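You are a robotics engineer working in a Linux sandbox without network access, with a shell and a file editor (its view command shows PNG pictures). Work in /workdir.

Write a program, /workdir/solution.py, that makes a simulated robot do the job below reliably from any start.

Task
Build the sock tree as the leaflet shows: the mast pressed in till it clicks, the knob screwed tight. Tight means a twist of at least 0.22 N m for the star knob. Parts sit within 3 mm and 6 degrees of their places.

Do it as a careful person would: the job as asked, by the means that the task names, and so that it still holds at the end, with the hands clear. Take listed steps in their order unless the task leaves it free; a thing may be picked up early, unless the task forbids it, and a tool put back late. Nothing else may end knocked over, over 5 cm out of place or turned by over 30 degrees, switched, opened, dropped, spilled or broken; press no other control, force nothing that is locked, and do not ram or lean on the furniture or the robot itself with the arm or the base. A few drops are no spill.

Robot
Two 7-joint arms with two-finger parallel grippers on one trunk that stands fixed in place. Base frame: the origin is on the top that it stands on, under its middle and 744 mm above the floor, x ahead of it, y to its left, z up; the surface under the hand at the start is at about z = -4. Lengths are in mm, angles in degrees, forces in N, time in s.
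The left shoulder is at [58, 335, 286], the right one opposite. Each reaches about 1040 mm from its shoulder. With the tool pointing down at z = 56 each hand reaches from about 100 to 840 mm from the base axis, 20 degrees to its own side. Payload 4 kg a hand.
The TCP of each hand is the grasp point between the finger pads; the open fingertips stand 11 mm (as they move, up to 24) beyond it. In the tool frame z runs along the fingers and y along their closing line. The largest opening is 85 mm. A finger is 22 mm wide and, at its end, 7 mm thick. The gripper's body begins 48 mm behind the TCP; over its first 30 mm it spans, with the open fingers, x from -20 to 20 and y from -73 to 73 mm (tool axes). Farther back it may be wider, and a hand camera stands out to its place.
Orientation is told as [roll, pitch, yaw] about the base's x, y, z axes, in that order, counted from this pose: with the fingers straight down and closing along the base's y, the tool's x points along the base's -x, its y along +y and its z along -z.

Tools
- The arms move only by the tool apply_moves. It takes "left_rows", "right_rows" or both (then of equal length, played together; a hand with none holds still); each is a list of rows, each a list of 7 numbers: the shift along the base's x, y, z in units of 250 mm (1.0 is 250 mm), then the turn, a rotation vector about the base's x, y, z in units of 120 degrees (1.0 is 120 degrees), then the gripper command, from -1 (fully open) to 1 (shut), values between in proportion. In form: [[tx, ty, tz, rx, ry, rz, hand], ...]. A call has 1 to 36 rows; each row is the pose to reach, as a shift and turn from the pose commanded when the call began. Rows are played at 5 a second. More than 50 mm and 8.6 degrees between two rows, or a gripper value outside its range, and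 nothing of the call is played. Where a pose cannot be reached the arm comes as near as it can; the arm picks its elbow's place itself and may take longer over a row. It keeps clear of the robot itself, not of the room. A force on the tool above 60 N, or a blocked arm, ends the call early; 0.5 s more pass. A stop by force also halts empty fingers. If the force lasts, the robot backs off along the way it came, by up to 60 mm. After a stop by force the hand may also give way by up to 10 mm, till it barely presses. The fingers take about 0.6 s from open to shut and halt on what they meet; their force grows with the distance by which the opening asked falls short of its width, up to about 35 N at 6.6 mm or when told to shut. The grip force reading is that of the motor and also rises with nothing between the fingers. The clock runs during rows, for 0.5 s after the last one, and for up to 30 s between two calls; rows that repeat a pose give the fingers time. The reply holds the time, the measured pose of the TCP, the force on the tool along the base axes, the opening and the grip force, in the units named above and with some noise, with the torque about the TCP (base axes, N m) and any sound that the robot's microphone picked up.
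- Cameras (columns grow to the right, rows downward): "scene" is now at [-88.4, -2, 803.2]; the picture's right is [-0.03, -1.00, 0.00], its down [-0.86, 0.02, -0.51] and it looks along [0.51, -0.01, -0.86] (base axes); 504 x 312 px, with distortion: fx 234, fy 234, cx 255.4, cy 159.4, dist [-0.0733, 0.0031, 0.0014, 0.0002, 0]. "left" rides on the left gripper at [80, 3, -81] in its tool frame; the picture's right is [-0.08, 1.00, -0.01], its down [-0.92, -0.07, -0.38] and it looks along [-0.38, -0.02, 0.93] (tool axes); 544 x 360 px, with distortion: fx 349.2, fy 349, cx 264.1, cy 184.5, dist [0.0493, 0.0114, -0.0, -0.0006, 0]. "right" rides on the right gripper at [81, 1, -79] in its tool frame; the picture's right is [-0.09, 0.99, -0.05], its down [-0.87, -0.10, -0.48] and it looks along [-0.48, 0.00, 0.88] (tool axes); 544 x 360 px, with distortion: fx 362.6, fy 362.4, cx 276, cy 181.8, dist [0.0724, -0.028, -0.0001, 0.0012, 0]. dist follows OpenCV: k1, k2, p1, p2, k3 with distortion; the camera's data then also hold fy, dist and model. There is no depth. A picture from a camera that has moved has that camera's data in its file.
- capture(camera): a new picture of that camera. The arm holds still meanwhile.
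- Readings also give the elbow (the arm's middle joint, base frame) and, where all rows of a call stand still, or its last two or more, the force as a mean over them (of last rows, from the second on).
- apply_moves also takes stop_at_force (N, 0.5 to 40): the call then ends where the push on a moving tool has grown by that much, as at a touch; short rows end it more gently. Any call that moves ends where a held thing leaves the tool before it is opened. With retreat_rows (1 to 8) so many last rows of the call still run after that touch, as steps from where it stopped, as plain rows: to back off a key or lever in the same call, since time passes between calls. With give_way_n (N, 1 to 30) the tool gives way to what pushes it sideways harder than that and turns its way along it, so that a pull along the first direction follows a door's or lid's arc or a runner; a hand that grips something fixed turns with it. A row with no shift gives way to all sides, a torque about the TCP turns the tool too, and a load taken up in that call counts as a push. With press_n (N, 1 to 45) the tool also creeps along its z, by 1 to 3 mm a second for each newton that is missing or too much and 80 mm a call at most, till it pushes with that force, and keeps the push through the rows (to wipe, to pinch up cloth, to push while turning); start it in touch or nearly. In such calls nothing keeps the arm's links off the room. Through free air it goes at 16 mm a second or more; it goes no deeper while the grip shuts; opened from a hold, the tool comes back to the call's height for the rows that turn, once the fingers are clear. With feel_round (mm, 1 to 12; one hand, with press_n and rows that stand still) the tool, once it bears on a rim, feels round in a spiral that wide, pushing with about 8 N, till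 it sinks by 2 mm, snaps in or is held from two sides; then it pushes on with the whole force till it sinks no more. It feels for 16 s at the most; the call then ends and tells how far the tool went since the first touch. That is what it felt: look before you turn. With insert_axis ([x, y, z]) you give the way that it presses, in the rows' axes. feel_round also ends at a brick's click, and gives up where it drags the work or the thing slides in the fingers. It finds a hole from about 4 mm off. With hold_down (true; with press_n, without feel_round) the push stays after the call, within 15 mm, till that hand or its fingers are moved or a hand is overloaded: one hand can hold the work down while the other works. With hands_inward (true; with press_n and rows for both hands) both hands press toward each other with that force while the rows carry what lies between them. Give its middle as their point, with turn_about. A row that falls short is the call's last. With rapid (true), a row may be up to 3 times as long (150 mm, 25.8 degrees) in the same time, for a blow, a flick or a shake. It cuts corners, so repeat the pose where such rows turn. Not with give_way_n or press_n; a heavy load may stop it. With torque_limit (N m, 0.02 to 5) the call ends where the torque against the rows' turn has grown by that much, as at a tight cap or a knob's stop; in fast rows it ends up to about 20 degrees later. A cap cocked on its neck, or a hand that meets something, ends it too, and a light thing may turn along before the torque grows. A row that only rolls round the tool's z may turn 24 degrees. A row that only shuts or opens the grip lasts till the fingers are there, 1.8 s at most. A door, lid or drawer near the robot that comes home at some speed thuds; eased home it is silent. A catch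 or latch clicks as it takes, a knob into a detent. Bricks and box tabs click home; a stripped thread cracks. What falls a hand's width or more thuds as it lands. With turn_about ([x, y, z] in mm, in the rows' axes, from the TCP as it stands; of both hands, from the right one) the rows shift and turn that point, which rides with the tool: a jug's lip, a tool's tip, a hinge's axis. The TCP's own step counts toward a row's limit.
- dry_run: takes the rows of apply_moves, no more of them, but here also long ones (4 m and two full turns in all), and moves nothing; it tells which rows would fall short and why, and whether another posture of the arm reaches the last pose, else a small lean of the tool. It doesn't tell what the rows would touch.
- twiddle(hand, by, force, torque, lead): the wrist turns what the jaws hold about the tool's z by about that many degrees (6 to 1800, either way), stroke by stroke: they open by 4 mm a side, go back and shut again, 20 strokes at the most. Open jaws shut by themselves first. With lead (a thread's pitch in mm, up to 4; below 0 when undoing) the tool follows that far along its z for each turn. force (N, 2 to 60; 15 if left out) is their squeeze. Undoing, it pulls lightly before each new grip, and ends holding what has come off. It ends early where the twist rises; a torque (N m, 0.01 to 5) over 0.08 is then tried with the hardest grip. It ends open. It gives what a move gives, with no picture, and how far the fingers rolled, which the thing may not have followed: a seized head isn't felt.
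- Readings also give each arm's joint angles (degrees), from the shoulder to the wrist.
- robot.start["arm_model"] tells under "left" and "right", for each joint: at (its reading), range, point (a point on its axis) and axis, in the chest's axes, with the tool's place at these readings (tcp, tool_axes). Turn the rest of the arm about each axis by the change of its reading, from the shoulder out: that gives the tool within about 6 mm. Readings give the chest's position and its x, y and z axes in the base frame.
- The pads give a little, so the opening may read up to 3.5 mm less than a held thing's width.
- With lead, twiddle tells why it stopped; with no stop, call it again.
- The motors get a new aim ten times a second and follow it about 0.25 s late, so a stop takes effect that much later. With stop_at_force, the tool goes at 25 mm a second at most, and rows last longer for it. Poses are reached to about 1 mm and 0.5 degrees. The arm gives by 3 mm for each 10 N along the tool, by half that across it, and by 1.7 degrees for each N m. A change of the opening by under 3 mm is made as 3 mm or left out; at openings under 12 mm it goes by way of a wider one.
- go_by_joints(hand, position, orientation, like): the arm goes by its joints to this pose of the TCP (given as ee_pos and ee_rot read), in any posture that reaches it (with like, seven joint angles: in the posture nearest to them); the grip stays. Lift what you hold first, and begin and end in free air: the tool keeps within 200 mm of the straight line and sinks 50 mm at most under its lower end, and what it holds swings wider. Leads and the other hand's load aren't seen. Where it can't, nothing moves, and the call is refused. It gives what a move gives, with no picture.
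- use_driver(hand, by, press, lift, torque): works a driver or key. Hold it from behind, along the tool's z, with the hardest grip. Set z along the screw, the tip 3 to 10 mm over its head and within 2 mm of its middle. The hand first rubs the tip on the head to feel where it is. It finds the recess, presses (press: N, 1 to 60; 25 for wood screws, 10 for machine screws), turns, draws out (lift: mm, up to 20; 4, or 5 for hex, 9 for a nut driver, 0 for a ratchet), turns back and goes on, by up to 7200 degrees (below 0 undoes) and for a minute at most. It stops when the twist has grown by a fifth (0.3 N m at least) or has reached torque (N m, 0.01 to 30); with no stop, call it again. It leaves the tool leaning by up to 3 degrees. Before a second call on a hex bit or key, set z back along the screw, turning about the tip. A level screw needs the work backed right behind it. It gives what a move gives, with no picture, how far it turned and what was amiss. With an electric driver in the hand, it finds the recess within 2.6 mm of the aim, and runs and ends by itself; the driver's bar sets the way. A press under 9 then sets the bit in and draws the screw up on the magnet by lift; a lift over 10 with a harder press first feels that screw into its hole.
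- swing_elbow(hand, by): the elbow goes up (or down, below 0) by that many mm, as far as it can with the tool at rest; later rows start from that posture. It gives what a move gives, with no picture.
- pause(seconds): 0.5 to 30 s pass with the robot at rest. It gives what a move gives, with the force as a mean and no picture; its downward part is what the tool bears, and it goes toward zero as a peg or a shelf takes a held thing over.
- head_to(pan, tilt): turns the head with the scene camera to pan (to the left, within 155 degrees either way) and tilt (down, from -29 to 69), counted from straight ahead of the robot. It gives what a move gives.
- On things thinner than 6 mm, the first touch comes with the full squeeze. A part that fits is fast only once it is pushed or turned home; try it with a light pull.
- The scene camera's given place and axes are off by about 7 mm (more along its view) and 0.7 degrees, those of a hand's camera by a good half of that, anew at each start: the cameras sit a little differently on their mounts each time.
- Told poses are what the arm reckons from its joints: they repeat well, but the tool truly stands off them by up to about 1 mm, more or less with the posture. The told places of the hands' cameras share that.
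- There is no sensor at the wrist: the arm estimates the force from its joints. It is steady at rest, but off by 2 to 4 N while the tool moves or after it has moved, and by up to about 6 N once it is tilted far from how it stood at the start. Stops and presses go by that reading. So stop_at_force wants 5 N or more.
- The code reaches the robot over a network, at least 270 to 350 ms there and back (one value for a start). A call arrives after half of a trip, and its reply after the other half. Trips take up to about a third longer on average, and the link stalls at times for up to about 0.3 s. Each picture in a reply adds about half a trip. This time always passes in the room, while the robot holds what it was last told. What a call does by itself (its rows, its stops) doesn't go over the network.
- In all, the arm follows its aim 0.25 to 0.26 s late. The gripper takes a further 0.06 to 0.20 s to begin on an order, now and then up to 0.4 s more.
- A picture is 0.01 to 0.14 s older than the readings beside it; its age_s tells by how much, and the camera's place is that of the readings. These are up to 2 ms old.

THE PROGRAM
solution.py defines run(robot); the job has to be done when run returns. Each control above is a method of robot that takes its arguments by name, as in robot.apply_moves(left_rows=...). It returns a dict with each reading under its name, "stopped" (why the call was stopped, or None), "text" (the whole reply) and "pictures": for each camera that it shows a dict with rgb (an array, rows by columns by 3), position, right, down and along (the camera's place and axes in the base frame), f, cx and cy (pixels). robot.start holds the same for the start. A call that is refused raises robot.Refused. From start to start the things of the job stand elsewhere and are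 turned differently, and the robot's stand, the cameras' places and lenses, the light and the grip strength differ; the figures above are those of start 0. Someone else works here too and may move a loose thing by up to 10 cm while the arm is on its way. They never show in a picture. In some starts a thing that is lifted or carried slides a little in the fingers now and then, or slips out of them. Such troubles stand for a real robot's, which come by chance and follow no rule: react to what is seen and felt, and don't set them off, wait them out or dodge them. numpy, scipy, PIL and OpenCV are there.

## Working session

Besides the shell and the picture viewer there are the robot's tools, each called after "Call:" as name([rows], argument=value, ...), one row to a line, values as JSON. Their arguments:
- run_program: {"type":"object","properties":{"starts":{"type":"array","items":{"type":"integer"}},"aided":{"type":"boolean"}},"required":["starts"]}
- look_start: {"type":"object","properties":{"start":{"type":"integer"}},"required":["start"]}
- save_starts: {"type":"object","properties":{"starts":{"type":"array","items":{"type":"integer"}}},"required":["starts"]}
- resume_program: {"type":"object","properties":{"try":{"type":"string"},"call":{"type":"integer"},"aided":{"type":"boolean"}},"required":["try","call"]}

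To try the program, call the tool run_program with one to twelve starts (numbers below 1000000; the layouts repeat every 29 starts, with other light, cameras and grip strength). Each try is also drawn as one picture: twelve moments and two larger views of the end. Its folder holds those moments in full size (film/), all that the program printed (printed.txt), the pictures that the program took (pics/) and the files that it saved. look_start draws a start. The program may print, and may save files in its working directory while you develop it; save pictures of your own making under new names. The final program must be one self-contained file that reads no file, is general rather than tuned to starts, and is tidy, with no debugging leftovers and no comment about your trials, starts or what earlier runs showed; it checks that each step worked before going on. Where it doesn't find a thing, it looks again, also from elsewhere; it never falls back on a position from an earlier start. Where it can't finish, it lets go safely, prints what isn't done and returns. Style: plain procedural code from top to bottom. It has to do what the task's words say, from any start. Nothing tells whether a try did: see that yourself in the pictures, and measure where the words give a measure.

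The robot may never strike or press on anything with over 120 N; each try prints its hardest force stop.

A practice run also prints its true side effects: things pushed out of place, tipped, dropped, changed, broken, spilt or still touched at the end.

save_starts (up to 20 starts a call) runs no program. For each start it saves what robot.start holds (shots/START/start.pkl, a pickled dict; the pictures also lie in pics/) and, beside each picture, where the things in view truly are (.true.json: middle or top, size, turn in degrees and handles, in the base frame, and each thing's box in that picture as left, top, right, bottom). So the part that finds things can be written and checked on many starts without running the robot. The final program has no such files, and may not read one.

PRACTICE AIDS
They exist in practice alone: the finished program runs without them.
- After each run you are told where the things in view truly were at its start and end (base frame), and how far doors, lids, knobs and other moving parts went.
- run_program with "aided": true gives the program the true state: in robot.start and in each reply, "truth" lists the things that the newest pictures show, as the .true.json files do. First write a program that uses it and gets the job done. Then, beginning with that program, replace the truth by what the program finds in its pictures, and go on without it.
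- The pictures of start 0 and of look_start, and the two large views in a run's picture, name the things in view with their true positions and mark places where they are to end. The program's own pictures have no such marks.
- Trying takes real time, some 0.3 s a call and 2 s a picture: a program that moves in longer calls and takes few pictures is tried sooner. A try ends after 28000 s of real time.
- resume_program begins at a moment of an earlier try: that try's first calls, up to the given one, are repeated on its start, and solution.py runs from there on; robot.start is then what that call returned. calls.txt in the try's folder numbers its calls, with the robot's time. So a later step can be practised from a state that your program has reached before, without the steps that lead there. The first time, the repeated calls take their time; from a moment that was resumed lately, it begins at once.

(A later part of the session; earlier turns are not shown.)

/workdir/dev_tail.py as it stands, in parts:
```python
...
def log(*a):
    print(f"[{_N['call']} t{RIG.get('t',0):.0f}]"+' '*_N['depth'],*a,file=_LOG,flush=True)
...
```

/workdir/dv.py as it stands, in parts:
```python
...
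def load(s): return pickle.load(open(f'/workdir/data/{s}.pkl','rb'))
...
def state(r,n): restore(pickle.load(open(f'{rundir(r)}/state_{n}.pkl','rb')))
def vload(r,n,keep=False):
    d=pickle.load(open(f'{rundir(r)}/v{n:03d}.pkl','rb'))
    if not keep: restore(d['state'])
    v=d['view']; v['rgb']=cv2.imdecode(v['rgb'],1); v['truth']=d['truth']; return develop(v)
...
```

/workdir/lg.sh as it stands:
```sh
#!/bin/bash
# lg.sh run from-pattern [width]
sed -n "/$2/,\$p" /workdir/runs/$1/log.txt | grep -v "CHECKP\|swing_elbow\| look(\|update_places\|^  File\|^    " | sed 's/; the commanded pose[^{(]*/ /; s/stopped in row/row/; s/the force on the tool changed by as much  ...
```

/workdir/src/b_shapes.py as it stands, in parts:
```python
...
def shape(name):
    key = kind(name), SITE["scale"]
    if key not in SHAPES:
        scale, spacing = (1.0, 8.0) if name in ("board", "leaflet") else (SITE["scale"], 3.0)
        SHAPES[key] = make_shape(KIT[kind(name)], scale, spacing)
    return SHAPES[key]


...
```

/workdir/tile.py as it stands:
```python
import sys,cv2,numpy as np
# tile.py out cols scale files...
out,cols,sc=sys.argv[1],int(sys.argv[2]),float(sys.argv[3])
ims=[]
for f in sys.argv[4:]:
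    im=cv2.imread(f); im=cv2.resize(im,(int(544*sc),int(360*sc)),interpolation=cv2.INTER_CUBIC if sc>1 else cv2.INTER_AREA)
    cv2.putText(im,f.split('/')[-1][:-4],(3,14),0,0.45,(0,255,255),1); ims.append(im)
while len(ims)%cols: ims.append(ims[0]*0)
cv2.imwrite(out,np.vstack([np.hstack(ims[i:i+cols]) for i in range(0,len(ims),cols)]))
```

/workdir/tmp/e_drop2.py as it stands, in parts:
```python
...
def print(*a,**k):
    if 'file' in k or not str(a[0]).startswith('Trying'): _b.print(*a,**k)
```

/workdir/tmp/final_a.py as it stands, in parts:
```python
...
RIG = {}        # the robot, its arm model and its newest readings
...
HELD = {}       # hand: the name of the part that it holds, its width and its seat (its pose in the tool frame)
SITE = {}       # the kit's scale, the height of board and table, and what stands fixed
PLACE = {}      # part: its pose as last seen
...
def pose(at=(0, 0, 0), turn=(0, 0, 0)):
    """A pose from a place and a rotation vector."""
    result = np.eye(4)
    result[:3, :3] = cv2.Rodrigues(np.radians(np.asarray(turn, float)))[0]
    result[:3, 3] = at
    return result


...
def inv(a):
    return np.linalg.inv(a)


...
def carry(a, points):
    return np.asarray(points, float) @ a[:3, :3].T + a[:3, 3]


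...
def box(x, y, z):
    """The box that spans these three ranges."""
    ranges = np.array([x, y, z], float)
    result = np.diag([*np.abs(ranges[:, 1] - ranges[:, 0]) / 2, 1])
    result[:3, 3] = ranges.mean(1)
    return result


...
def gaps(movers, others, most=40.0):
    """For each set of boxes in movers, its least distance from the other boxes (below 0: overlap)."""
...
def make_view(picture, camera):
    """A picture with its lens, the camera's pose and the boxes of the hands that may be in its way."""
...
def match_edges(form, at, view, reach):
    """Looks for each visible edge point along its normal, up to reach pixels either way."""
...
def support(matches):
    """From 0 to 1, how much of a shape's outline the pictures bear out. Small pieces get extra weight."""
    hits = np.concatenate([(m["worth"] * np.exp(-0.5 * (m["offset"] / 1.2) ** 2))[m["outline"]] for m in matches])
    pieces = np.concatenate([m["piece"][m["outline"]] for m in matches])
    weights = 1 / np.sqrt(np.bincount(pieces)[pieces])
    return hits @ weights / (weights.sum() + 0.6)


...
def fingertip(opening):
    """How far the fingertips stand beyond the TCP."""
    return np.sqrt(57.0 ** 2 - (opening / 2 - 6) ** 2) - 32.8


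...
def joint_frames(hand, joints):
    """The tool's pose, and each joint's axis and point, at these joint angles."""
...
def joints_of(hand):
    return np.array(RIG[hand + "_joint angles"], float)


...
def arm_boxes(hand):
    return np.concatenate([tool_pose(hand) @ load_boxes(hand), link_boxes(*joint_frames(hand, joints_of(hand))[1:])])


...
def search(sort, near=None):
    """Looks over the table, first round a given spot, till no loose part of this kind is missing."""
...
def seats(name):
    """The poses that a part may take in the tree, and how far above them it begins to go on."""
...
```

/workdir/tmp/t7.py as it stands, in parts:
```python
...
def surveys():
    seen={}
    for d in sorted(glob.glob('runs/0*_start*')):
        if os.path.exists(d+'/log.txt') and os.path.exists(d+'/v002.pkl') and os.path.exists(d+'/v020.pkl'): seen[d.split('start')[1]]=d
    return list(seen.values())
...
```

```bash
cd /workdir && A=runs/029_start103/pics; B=runs/029_start102/pics; ./py tile.py tmp/a.png 3 0.9 $A/370_right.png $A/380_right.png $A/381_left.png $A/385_right.png $A/389_right.png $A/390_left.png $B/464_left.png $B/467_left.png $B/461_left.png $B/450_right.png $B/451_left.png $B/452_right.png; C=runs/029_start107/pics; ./py tile.py tmp/b.png 3 0.9 $C/374_right.png $C/384_right.png $C/385_left.png $C/393_right.png $C/394_left.png $C/399_left.png $C/400_right.png $C/404_left.png $C/419_left.png; sed -n '345,385p' runs/029_start107/calls.txt | tr '\n' ';'
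```

```text
345 802.8 s capture;346 806.2 s apply_moves;347 807.4 s apply_moves;348 809.3 s apply_moves;349 809.6 s capture;350 810.1 s capture;351 820.2 s apply_moves;352 821.9 s apply_moves;353 823.9 s apply_moves;354 824.2 s capture;355 824.7 s capture;356 829.5 s apply_moves;357 830.9 s apply_moves;358 835.6 s apply_moves;359 835.9 s capture;360 840.6 s apply_moves;361 892.5 s twiddle;362 953.1 s twiddle;363 1015.0 s twiddle;364 1045.0 s twiddle;365 1058.0 s twiddle;366 1059.5 s apply_moves;367 1062.0 s apply_moves;368 1063.0 s apply_moves;369 1069.5 s apply_moves;370 1069.8 s capture;371 1074.5 s apply_moves;372 1086.4 s twiddle;373 1098.7 s twiddle;374 1100.0 s apply_moves;375 1102.4 s apply_moves;376 1103.4 s apply_moves;377 1104.7 s apply_moves;378 1105.0 s capture;379 1109.5 s apply_moves;380 1121.4 s twiddle;381 1133.4 s twiddle;382 1134.7 s apply_moves;383 1137.1 s apply_moves;384 1138.1 s apply_moves;385 1139.4 s apply_moves;
```

View /workdir/tmp/a.png

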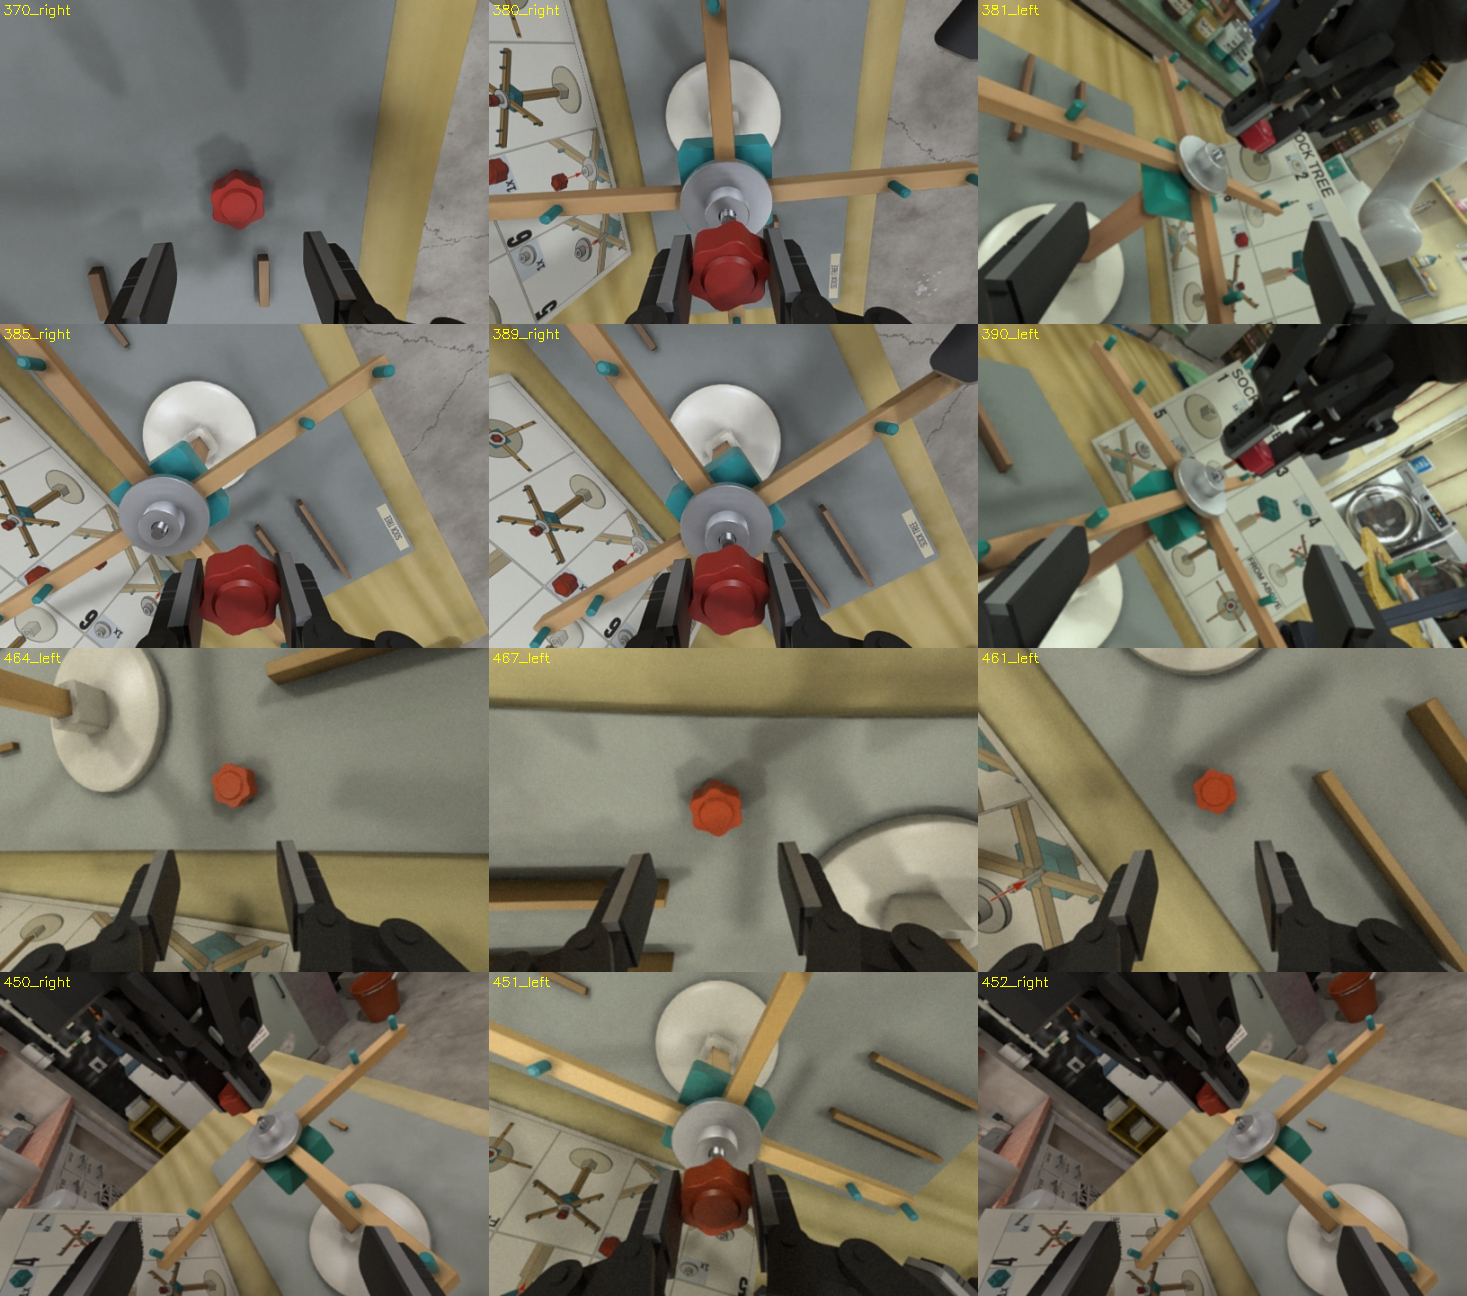

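View /workdir/tmp/b.png

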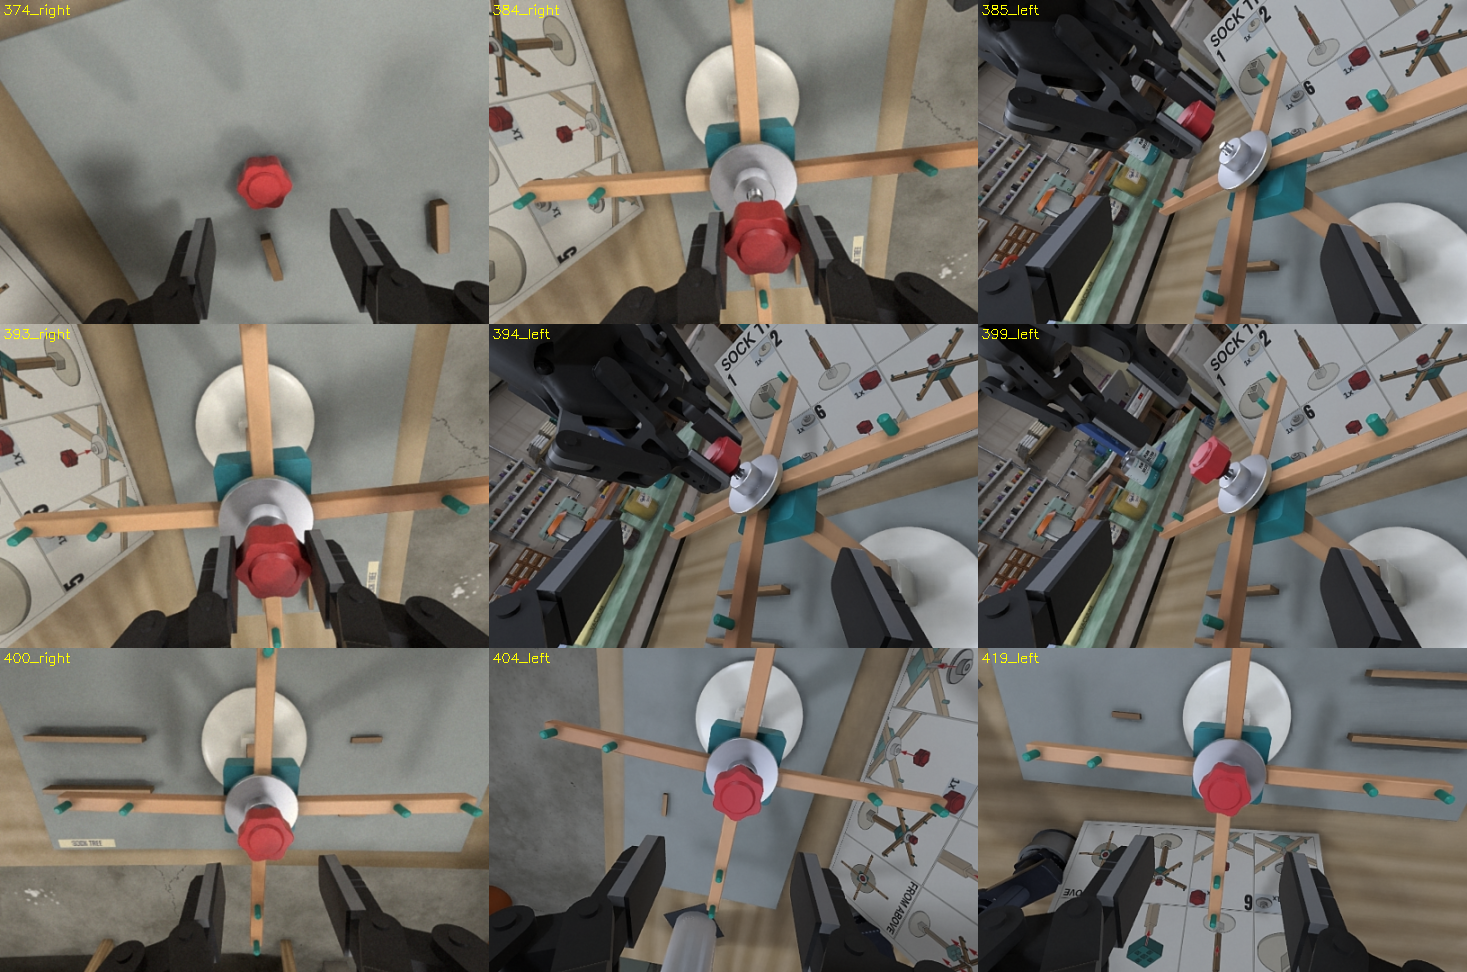

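```bash
cd /workdir && cat > tmp/t9.py <<'E'
from dv import *
import re,os
out=[]
for d in sorted(glob.glob('runs/0[123]*_start*')):
    if not os.path.exists(d+'/log.txt') or int(d[5:8])<19: continue
    L=open(d+'/log.txt').read(); m=re.search(r'CHECKPOINT screw_knob (\d+)',L)
    if not m or not os.path.exists(f'{d}/state_{m[1]}.pkl'): continue
    state(d,int(m[1])); rest=L[m.end():]
    z=[float(x) for x in re.findall(r"> twiddle.*\(\[[-\d.]+, [-\d.]+, ([-\d.]+)\], 'F'",rest)]; F=re.findall(r"> twiddle.*'F', \[[-\d.]+, [-\d.]+, ([-\d.]+)\]",rest)
    rolled=sum(map(float,re.findall(r'fingers rolled: ([\d.]+)',rest)))
    if not z: continue
    seat=seats('knob')[0][0]; t=PLACE['knob'][2,3]+4*SITE['scale']+fingertip(33.5)
    out.append('%s perch %.1f entry %.1f down %.1f lead %.1f height %.1f'%(d[5:].replace('start',''),PLACE['knob'][2,3]-seat[2,3],seats('knob')[1],t-z[-1],rolled/360*1.25,PLACE['knob'][2,3]+z[-1]-t-seat[2,3]))
print('\n'.join(out))
E
./py tmp/t9.py; ./py - <<'E'
import json
for n in ('404_left','419_left','427_left','436_left','444_left','453_left','461_left','470_left','384_right','388_right','393_right','400_right'): print(n,json.load(open(f'runs/029_start107/pics/{n}.json'))['position'])
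E
```

```text
019_10 perch 5.6 entry 7.4 down 5.1 lead 6.1 height 0.4
019_12 perch 6.2 entry 7.8 down 4.0 lead 6.1 height 2.1
019_14 perch 5.9 entry 8.3 down 3.9 lead 5.6 height 1.9
019_15 perch 6.0 entry 7.5 down 5.7 lead 6.4 height 0.3
019_16 perch 6.6 entry 8.1 down 6.2 lead 6.2 height 0.4
019_18 perch 6.5 entry 7.9 down 7.1 lead 7.2 height -0.6
019_19 perch 6.5 entry 8.7 down 5.3 lead 6.4 height 1.3
019_3 perch 5.0 entry 7.9 down 3.8 lead 5.6 height 1.3
019_4 perch 6.6 entry 8.6 down 11.1 lead 7.3 height -4.6
019_5 perch 6.5 entry 7.6 down 7.5 lead 7.0 height -0.9
019_6 perch 6.0 entry 7.5 down 6.5 lead 7.7 height -0.5
019_9 perch 5.9 entry 7.9 down 8.4 lead 5.9 height -2.5
020_2 perch 5.1 entry 7.5 down 7.1 lead 6.3 height -2.0
020_20 perch 7.9 entry 8.2 down 6.4 lead 8.1 height 1.6
020_21 perch 6.9 entry 7.9 down 8.3 lead 6.9 height -1.3
020_23 perch 6.1 entry 8.1 down 7.0 lead 6.5 height -0.9
020_24 perch 4.9 entry 8.4 down 6.2 lead 5.5 height -1.3
020_26 perch 5.7 entry 8.1 down 6.8 lead 6.2 height -1.1
020_27 perch 8.5 entry 8.4 down 6.7 lead 8.1 height 1.8
020_28 perch 6.9 entry 7.6 down 8.0 lead 7.8 height -1.1
020_36 perch 6.2 entry 8.4 down 8.2 lead 6.2 height -2.0
020_37 perch 8.1 entry 8.3 down 5.9 lead 8.1 height 2.1
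020_42 perch 7.8 entry 7.6 down 9.0 lead 8.1 height -1.2
021_25 perch 7.2 entry 8.5 down 7.5 lead 7.1 height -0.3
021_29 perch 7.9 entry 7.9 down 6.6 lead 7.9 height 1.3
021_31 perch 4.6 entry 7.5 down 5.8 lead 6.4 height -1.2
021_38 perch 5.9 entry 7.8 down 7.6 lead 6.1 height -1.7
022_30 perch 5.6 entry 7.6 down 6.5 lead 6.5 height -0.9
022_32 perch 5.7 entry 7.9 down 6.8 lead 5.8 height -1.1
022_33 perch 8.7 entry 8.6 down 5.8 lead 8.1 height 2.9
022_65 perch 7.4 entry 8.4 down 4.6 lead 6.2 height 2.7
023_34 perch 6.5 entry 7.6 down 4.8 lead 7.1 height 1.8
026_35 perch 6.3 entry 7.5 down 9.0 lead 7.4 height -2.7
026_39 perch 5.6 entry 7.4 down 6.7 lead 6.3 height -1.1
026_41 perch 5.5 entry 7.8 down 5.7 lead 6.1 height -0.1
026_43 perch 5.1 entry 8.3 down 5.1 lead 5.6 height 0.0
026_47 perch 6.7 entry 7.9 down 15.4 lead 7.3 height -8.7
027_40 perch 6.1 entry 7.4 down 4.9 lead 6.4 height 1.2
028_46 perch 5.2 entry 8.0 down 5.6 lead 5.6 height -0.4
030_100 perch 8.2 entry 7.7 down 9.6 lead 9.1 height -1.4
030_102 perch 5.9 entry 7.5 down 6.5 lead 6.3 height -0.6
030_103 perch 6.8 entry 8.1 down 8.1 lead 6.7 height -1.3
030_106 perch 6.8 entry 8.7 down 14.5 lead 6.4 height -7.7
030_107 perch 7.9 entry 8.2 down 6.8 lead 8.0 height 1.1
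404_left [493.1, 21.2, 452.3]
419_left [470.1, 121.7, 448.1]
427_left [470.0, 122.6, 447.5]
436_left [469.6, 122.0, 448.0]
444_left [469.7, 122.6, 448.1]
453_left [470.2, 121.4, 447.1]
461_left [470.2, 122.5, 448.5]
470_left [469.7, 122.0, 447.7]
384_right [352.6, 101.9, 388.7]
388_right [351.1, 103.5, 379.3]
393_right [350.2, 104.6, 371.8]
400_right [387.2, -23.3, 421.9]
```

```bash
cd /workdir && grep -m2 "> twiddle" runs/030_start100/log.txt | cut -c1-300; ls runs/029_start100/pics | grep png | tail -30 | tr '\n' ' ' | sed 's/.png//g; s/_left/L/g; s/_right/R/g'; A=runs/029_start100/pics; ./py tile.py tmp/a.png 4 0.62 $(ls $A/*.png | tail -26 | head -16)
```

```text
[358 t818]  > twiddle {'hand': 'right', 'by': 720, 'lead': 1.25, 'torque': 0.1} STOP: None {'left_mean force': [0.16, -0.91, -1.76], 'right_mean force': [-1.55, -0.34, 0.33], 'fingers rolled': 720.0, 'strokes': 5} ([554.2, -58.6, 269.4], 'F', [-1.5, -0.7, 0.7], 'M', [0.19, -0.11, 0.08], 'w', 48.0)
[359 t878]  > twiddle {'hand': 'right', 'by': 720, 'lead': 1.25, 'torque': 0.1} STOP: None {'left_mean force': [0.05, -0.99, -1.88], 'right_mean force': [-3.68, -0.22, -0.06], 'fingers rolled': 720.0, 'strokes': 5} ([554.0, -59.0, 265.7], 'F', [-3.7, -0.2, 0.0], 'M', [-0.03, -0.62, 0.01], 'w', 48.0)
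335L 340R 345R 350L 351R 352L 356R 357L 361R 362L 365L 366R 369R 371R 374R 382R 384R 386R 389R 394R 398L 399R 400L 403R 404L 408R 409L 413L 414R 418R 
```

View /workdir/tmp/a.png

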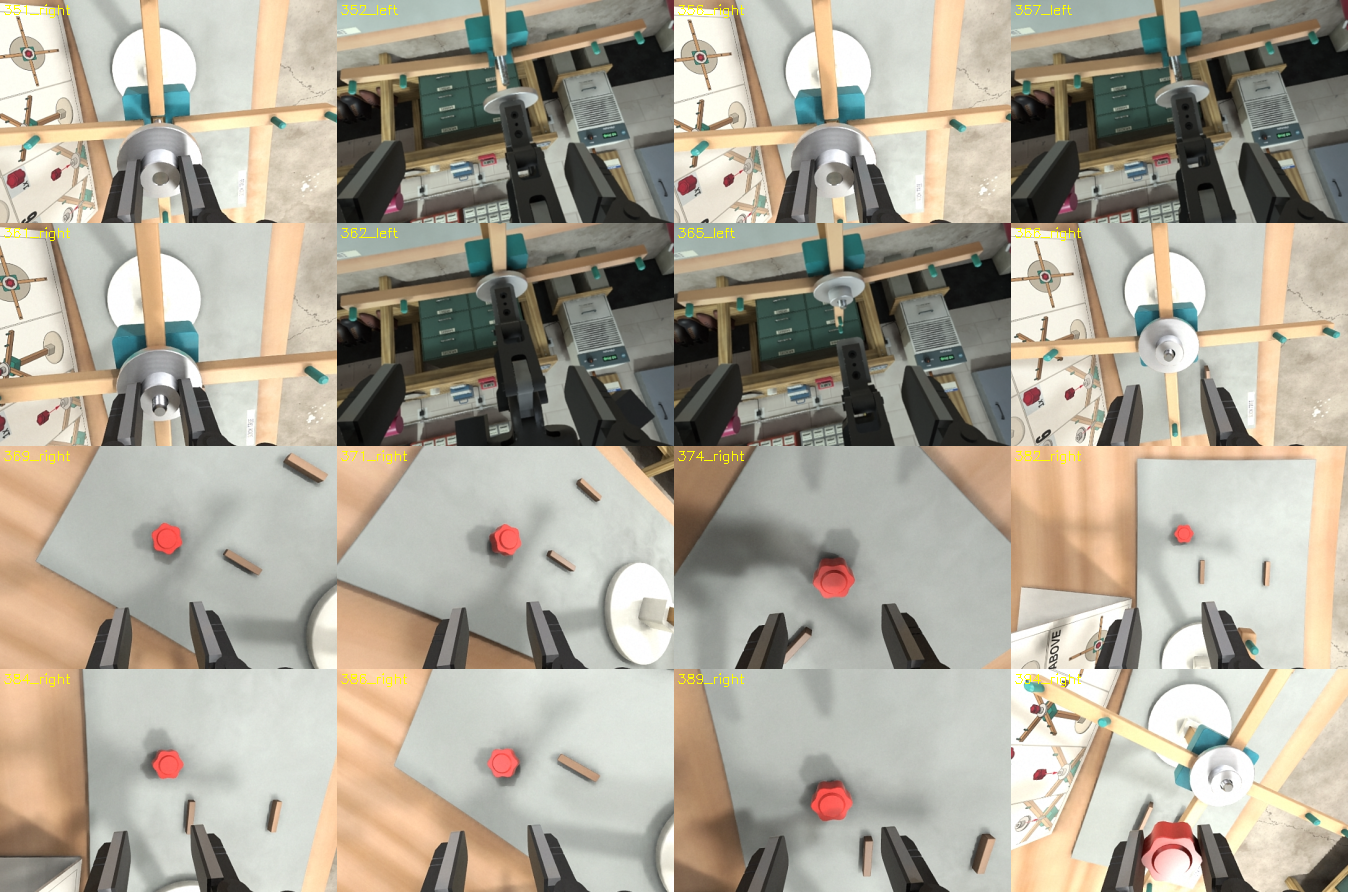

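```bash
cd /workdir && cat >> dv.py <<'E'
def pload(f):
    import json
    c=json.load(open(f[:-4]+'.json')); c['rgb']=cv2.imread(f)[:,:,::-1].copy(); return make_view(c,f[:-4].split('_')[-1])
E
cat > tmp/t10.py <<'E'
from dv import *
vload('030_start100',25); HELD.clear(); form=shape('leaflet')
L=SITE['screens'][0]@inv(box((-214, 214), (-2, 302), (-8, 2))); SITE['screens']=np.zeros((0,4,4))
c=pose([301,-139,0]); L2=pose([5,-3,0])@c@pose(turn=Z*-2)@inv(c)@L
for f in sorted(glob.glob('runs/029_start100/pics/*t.png')):
    v=pload(f); a=match_edges(form,L,v,2); b=match_edges(form,L2,v,2)
    if a['outline'].sum()>25: print(f[-13:-4].split('/')[-1],a['outline'].sum(),'%.2f %.2f'%(support([a]),support([b])),end=' | ')
E
./py tmp/t10.py
```

```text
000_left 33 0.64 0.01 | 000_right 51 0.54 0.16 | 011_left 53 0.76 0.05 | 013_left 26 0.63 0.05 | 021_right 31 0.74 0.04 | 024_right 65 0.76 0.18 | 026_right 45 0.59 0.27 | 029_right 35 0.65 0.29 | 032_right 42 0.45 0.01 | 039_right 36 0.66 0.02 | 049_left 62 0.55 0.23 | 051_left 36 0.56 0.00 | 069_right 35 0.31 0.03 | 072_left 67 0.38 0.25 | 074_left 67 0.38 0.25 | 079_left 67 0.36 0.22 | 085_left 67 0.28 0.14 | 088_left 67 0.40 0.26 | 089_right 38 0.31 0.01 | 094_right 48 0.78 0.17 | 118_left 47 0.14 0.36 | 122_right 68 0.37 0.49 | 123_left 39 0.38 0.67 | 124_right 68 0.36 0.49 | 128_left 39 0.39 0.66 | 129_right 68 0.36 0.47 | 143_left 37 0.24 0.51 | 144_right 68 0.33 0.40 | 147_left 44 0.25 0.52 | 148_right 68 0.38 0.45 | 167_left 31 0.04 0.05 | 176_left 76 0.23 0.63 | 180_right 40 0.32 0.16 | 181_left 80 0.30 0.66 | 182_right 41 0.33 0.18 | 185_left 65 0.31 0.63 | 186_right 41 0.31 0.17 | 191_left 57 0.22 0.47 | 192_right 41 0.25 0.15 | 195_left 76 0.34 0.65 | 196_right 41 0.32 0.13 | 215_left 49 0.07 0.18 | 223_left 40 0.34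 0.65 | 229_left 47 0.36 0.66 | 233_left 40 0.35 0.65 | 238_left 37 0.36 0.59 | 242_left 42 0.29 0.65 | 265_left 70 0.31 0.47 | 267_left 70 0.31 0.46 | 271_left 70 0.21 0.29 | 277_left 70 0.23 0.31 | 280_left 70 0.14 0.28 | 298_right 51 0.33 0.41 | 299_left 31 0.06 0.14 | 308_left 47 0.43 0.66 | 315_left 37 0.32 0.66 | 320_left 35 0.35 0.57 | 325_left 35 0.35 0.51 | 329_left 38 0.36 0.64 | 345_right 39 0.23 0.59 | 351_right 51 0.22 0.59 | 356_right 53 0.21 0.56 | 361_right 45 0.20 0.51 | 366_right 57 0.24 0.60 | 394_right 51 0.26 0.34 | 398_left 84 0.30 0.42 | 399_right 47 0.30 0.46 | 400_left 84 0.30 0.42 | 403_right 46 0.30 0.42 | 404_left 84 0.29 0.42 | 408_right 47 0.28 0.42 | 409_left 84 0.30 0.42 | 413_left 84 0.30 0.41 | 418_right 56 0.38 0.59 | 
```

```bash
cd /workdir && cat > tmp/t11.py <<'E'
import pickle,glob,sys,numpy as np
from multiprocessing import Pool
def job(d):
    last={}; out=[]
    for f in sorted(glob.glob(d+'/v*.pkl')):
        D=pickle.load(open(f,'rb'))
        for t in D['truth'] or []:
            if t['name'] in ('sock tree leaflet','sock tree foot','sock tree board'):
                p=np.array([*t['centre'],t['yaw']]); l=last.setdefault(t['name'],p)
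                if np.abs(p-l).max()>1.5: out.append(f"{t['name'][10:]}@v{f[-7:-4]}/c{D['state']['_N']['call']}{(p-l).astype(int)}"); last[t['name']]=p
    return d[5:],out
with Pool(2) as p:
    for d,o in p.imap(job,[d for a in sys.argv[1:] for d in sorted(glob.glob(f'runs/{a}_*'))]):
        if o: print(d,*o)
E
./py tmp/t11.py 019 020 021 022 026 030; ./py - <<'E'
import json,glob
for f in sorted(glob.glob('runs/029_start100/pics/*.json')):
    n=int(f.split('/')[-1][:3])
    if 88<=n<=124: c=json.load(open(f)); print(f[-14:-5],c['position'],c['along'],c['right'])
E
./lg.sh 030_start100 'press_mast' 150 | head -30; grep " look(" runs/030_start100/log.txt | sed -n 11,15p | cut -c1-150
```

```text
021_start44 foot@v051/c151[ 1 -1 54 -1] foot@v053/c155[ 20 -43  34 -14] foot@v054/c157[ 46 -49 -79   3] foot@v061/c171[ 4  1  0 -3]
026_start39 leaflet@v134/c398[-4  0  0  1]
/088_left [696.5, 77.2, 177.9] [-0.7026, -0.6209, -0.3477] [0.188, -0.6333, 0.7506]
089_right [543.8, -231.1, 86.4] [0.0138, 0.9969, -0.0777] [-0.9968, 0.0199, 0.078]
094_right [558.9, 24.4, 368.4] [0.0225, -0.3973, -0.9174] [0.9932, -0.0958, 0.0659]
104_right [607.2, 179.2, 239.2] [-0.0083, -0.0665, -0.9978] [1.0, -0.0014, -0.0083]
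106_right [607.6, 74.5, 216.8] [0.0308, 0.4135, -0.91] [0.8926, 0.3982, 0.2113]
/112_left [646.2, 284.5, 143.4] [-0.1456, -0.6229, -0.7686] [0.967, -0.2537, 0.0224]
/118_left [518.3, 38.9, 352.5] [0.0194, -0.6494, -0.7601] [0.9997, 0.0003, 0.0251]
122_right [691.9, -196.4, 346.8] [-0.663, 0.579, -0.4745] [-0.0188, -0.6465, -0.7627]
/123_left [562.4, 40.2, 339.9] [0.024, -0.6472, -0.762] [0.9997, 0.0088, 0.0239]
124_right [691.8, -196.4, 347.0] [-0.6629, 0.5787, -0.4751] [-0.0184, -0.6469, -0.7624]
[71 t180] press_mast()
[75 t190]  see_tree([mast], [553.4 -59.1 180.6], [view32], [3, 3, 0.05, 0.01, 0.01, 0.50]) -> None 
[75 t190]     tree 0.61 d [0.2 1.2 0. ] [-0.]
[76 t190]  > apply_moves {'stop_at_force': 9} STOP: None  ([553.5, -58.8, 210.7], 'F', [-1.0, -0.7, 1.9], 'M', [0.09, -0.26, 0.01], 'w', 34.1)
[77 t196]  shut 11.5 36.3 [-0.7, 0.1, 1.6]
[78 t196]  > apply_moves {'press_n': 25} STOP: None {'left_mean force': [0.44, -2.24, -0.95], 'right_mean force': [-4.78, -3.27, 21.66], 'heard': 'sna
[81 t205] build(hub)
[81 t205]  locate(hub)
[86 t215]    detect(hub, [view33, view34], [<[607.4 178.4   7.1] z[  2   1 100] x[29 96 -2]>]) -> [[0.80, <[607.8 177.8   7.2] z[  0   0 100] x[30 95 
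[86 t215]  options 46 [('0.56', 'left', '[ 0.   0.  14.4]', '0'), ('0.59', 'left', '[ 0.   0.  14.4]', '0'), ('0.59', 'left', '[ 0.   0.  14.4]', '0')
[89 t221]  unmoved(hub, view35) -> True 
[89 t221]  grasp(left, hub, {..}, <[610.6 177.1  32.5] z[-25   7 -97] x[ 92 -29 -26]>)
[90 t221]   > apply_moves {'stop_at_force': 9} STOP: None  ([610.1, 176.4, 32.2], 'F', [1.3, -1.6, 0.4], 'M', [0.25, 0.27, 0.0], 'w', 77.3)
[91 t227]   shut 55.2 36.8 [1.1, -1.4, 0.8]
[91 t227]  -> True
[95 t237]  insert(left, 1, view36)
[95 t237]   look_on(left, <[553.7 -57.9 183.4] z[  0   0 100] x[-100    4    0]>)
[98 t246]   -> True
[100 t246]   see_tree([mast], [553.7 -57.9 212.9], [view36, view38]) -> None 
[100 t246]      tree 0.60 d [-0.3 -2.   0. ] [0.6]
[100 t246]   see_held(left, [view38, view39]) -> None 
[100 t246]      seat 0.18 d [-0.3 -0.1  0.4] [-0.  -0.2  0. ] c [553.3 -58.8 269.1] ([554.0, -58.0, 269.0], -92.0, 0)
[102 t251]   > apply_moves {'stop_at_force': 7} STOP: None  ([553.7, -57.1, 275.0], 'F', [1.0, -0.8, 0.5], 'M', [0.07, 0.24, -0.09], 'w', 55.2)
[104 t252]   see_tree([mast], [553.7 -57.9 212.9], [view36, view40]) -> None 
[104 t252]      tree 0.62 d [-0.  0.  0.] [0.4]
[104 t252]   see_held(left, [view40, view41]) -> None 
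[104 t252]      seat 0.23 d [-0.4  0.1 -0.2] [ 0.  -0.1  0. ] c [553.5 -60.6 261.1] ([554.0, -60.0, 262.0], -92.0, 0)
[106 t256]   > apply_moves {'stop_at_force': 7} STOP: None  ([553.8, -56.2, 270.9], 'F', [0.6, 0.6, 0.4], 'M', [-0.1, 0.22, -0.06], 'w', 55.2)
[106 t257]   lower(left, <[553.5 -56.3 208.8] z[ -1 -25 -97] x[  2  97 -25]>, 3)
[107 t257]    > apply_moves {'stop_at_force': 6} STOP: None  ([553.6, -56.6, 216.9], 'F', [0.5, -0.6, 0.0], 'M', [0.19, 0.24, 0.01], 'w', 55.2)
[56 t158]    look([left], arr(90, 3), 220, list36) -> view23 
[84 t212]   look([left, right], arr(19, 3), 215) -> view33 
[86 t215]   look([left], arr(19, 3), 215, list16) -> view34 
[98 t246]    look([right], arr(90, 3), 220, list36) -> view37 
[118 t289]   look([left, right], arr(26, 3), 215) -> view46 
```

```bash
cd /workdir && sed -n '72,102p' runs/029_start100/calls.txt | tr '\n' ';'; cat > solution.py <<'E'
def run(robot):
    s=robot.start
    for h in ('left','right'): print(h,s[h+'_ee_pos'],s[h+'_ee_rot'],s[h+'_joint angles'],s[h+'_elbow'])
    print([(t['centre'],t['yaw']) for t in robot.capture(camera='scene')['truth'] if 'leaflet' in t['name']])
E
```

```text
72 187.5 s apply_moves;73 189.0 s apply_moves;74 195.8 s apply_moves;75 196.1 s capture;76 200.7 s apply_moves;77 202.1 s apply_moves;78 205.3 s apply_moves;79 206.5 s apply_moves;80 208.6 s apply_moves;81 211.0 s apply_moves;82 213.9 s apply_moves;83 214.2 s capture;84 216.5 s apply_moves;85 216.8 s capture;86 225.0 s apply_moves;87 226.8 s swing_elbow;88 228.0 s apply_moves;89 231.2 s apply_moves;90 231.5 s capture;91 234.9 s apply_moves;92 236.8 s apply_moves;93 238.8 s apply_moves;94 243.2 s apply_moves;95 243.5 s capture;96 245.5 s apply_moves;97 246.9 s apply_moves;98 249.9 s apply_moves;99 250.2 s capture;100 250.7 s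 capture;101 251.1 s capture;102 255.1 s apply_moves;
```

Call:
resume_program(try="029_start100", call=85, aided=true)

```text
start 100: the program ran to its end; ended at 218 s after 1 calls; force stops 0; side effects: pb socks leaflet is still touched; picture: runs/031_start100/film.png
truly, at the start (base frame, mm): square hub middle [608.0, 178.0, 18.0], turned 163.0 degrees; drying arm middle [667.0, -367.0, 13.0], turned 75.0 degrees; drying arm middle [701.0, -129.0, 13.0], turned 80.0 degrees; drying arm middle [593.0, -268.0, 20.0], turned 79.0 degrees; drying arm middle [741.0, -134.0, 7.0], turned 92.0 degrees; clamp disc middle [446.0, 167.0, 16.0], turned -98.0 degrees; wooden mast middle [584.0, 103.0, 24.0], turned 176.0 degrees; star knob middle [534.0, 187.0, 18.0], turned 161.0 degrees; sock tree leaflet middle [301.0, -139.0, 131.0], turned 85.0 degrees; sock tree foot middle [553.0, -59.0, 29.0], turned 89.0 degrees; sock tree board middle [581.0, -60.0, 13.0], turned 89.0 degrees
truly, at the end (base frame, mm): square hub middle [608.0, 178.0, 18.0], turned 163.0 degrees; drying arm middle [667.0, -367.0, 13.0], turned 75.0 degrees; drying arm middle [701.0, -129.0, 13.0], turned 80.0 degrees; drying arm middle [593.0, -268.0, 20.0], turned 79.0 degrees; drying arm middle [741.0, -134.0, 7.0], turned 92.0 degrees; clamp disc middle [446.0, 167.0, 16.0], turned -98.0 degrees; wooden mast middle [553.0, -59.0, 133.0], turned -92.0 degrees; star knob middle [534.0, 187.0, 18.0], turned 161.0 degrees; sock tree foot middle [553.0, -59.0, 29.0], turned 89.0 degrees; sock tree board middle [581.0, -60.0, 13.0], turned 89.0 degrees; sock tree leaflet middle [306.0, -144.0, 133.0], turned 83.0 degrees
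truly, parts that move: jar sealer head slides from 0 (shut) to 37 (open) mm: 0.3 at the start, 0.3 to 0.3 on the way, 0.3 at the end
left [469.7, 480.1, 329.9] [0.1, 0.0, 170.0] [-38.5, 19.6, -26.3, 80.6, 8.6, 81.9, 22.3] [164.0, 421.2, 683.0]
right [630.0, 79.2, 105.1] [16.1, 42.3, -50.2] [-2.1, 82.3, -76.1, 49.7, 32.8, 65.8, 89.1] [474.9, -355.9, 347.9]
[([306.0, -144.0, 133.0], 83.0)]
```

```bash
cd /workdir && cat > tmp/t12.py <<'E'
from dv import *
vload('030_start100',33)
RIG.update({'right_ee_pos':[630.0, 79.2, 105.1],'right_ee_rot':[16.1, 42.3, -50.2],'right_joint angles':[-2.1, 82.3, -76.1, 49.7, 32.8, 65.8, 89.1]})
t,a,p=joint_frames('right',joints_of('right')); print(p,t[:3,3]); print(a)
B=arm_boxes('right'); Lf=np.array(SITE['fixed']['leaflet'])
for k in range(3): print(gaps(B[:,None],Lf[k:k+1],200.0))
L=SITE['screens'][0]@inv(box((-214, 214), (-2, 302), (-8, 2))); print(carry(L,[[-210,297,0],[210,297,0],[-210,0,0],[210,0,0]]))
print(RIG['arm_model']['right']['point'])
E
./py tmp/t12.py
```

```text
[[  60.  -330.   157.6]
 [  59.8 -335.4  285.9]
 [ 267.9 -349.4  314.1]
 [ 475.5 -355.4  348.4]
 [ 619.  -204.7  334.7]
 [ 692.3 -128.9  324.8]
 [ 658.3  -15.9  206. ]] [629.6  79.8 105. ]
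[[ 0.   0.   1. ]
 [ 0.   1.   0. ]
 [-1.   0.  -0.1]
 [-0.1  0.2  1. ]
 [-0.7 -0.7  0.1]
 [-0.5  0.6  0.7]
 [ 0.2 -0.7  0.7]]
[200.  200.  200.  200.  200.  200.  199.5 200.  200.  200.  200.  200.  200.  200.  -28.7 196.4]
[200.  200.  200.  200.  200.  200.  200.  200.  200.  200.  200.  200.  200.  200.  -54.5 184.4]
[200.  200.  200.  200.  200.  200.  200.  200.  200.  200.  200.  200.  200.  200.  -13.3 200. ]
[[ 235.2 -342.9  262.7]
 [ 274.1   75.3  262.1]
 [ 376.6 -356.5    1.9]
 [ 415.5   61.7    1.2]]
[[60.0, -330.0, -128.3], [56.9, -334.4, 0.0], [144.7, -402.9, 178.7], [233.1, -461.5, 360.5], [392.1, -329.3, 333.6], [474.4, -264.4, 318.4], [474.6, -264.2, 150.9]]
```

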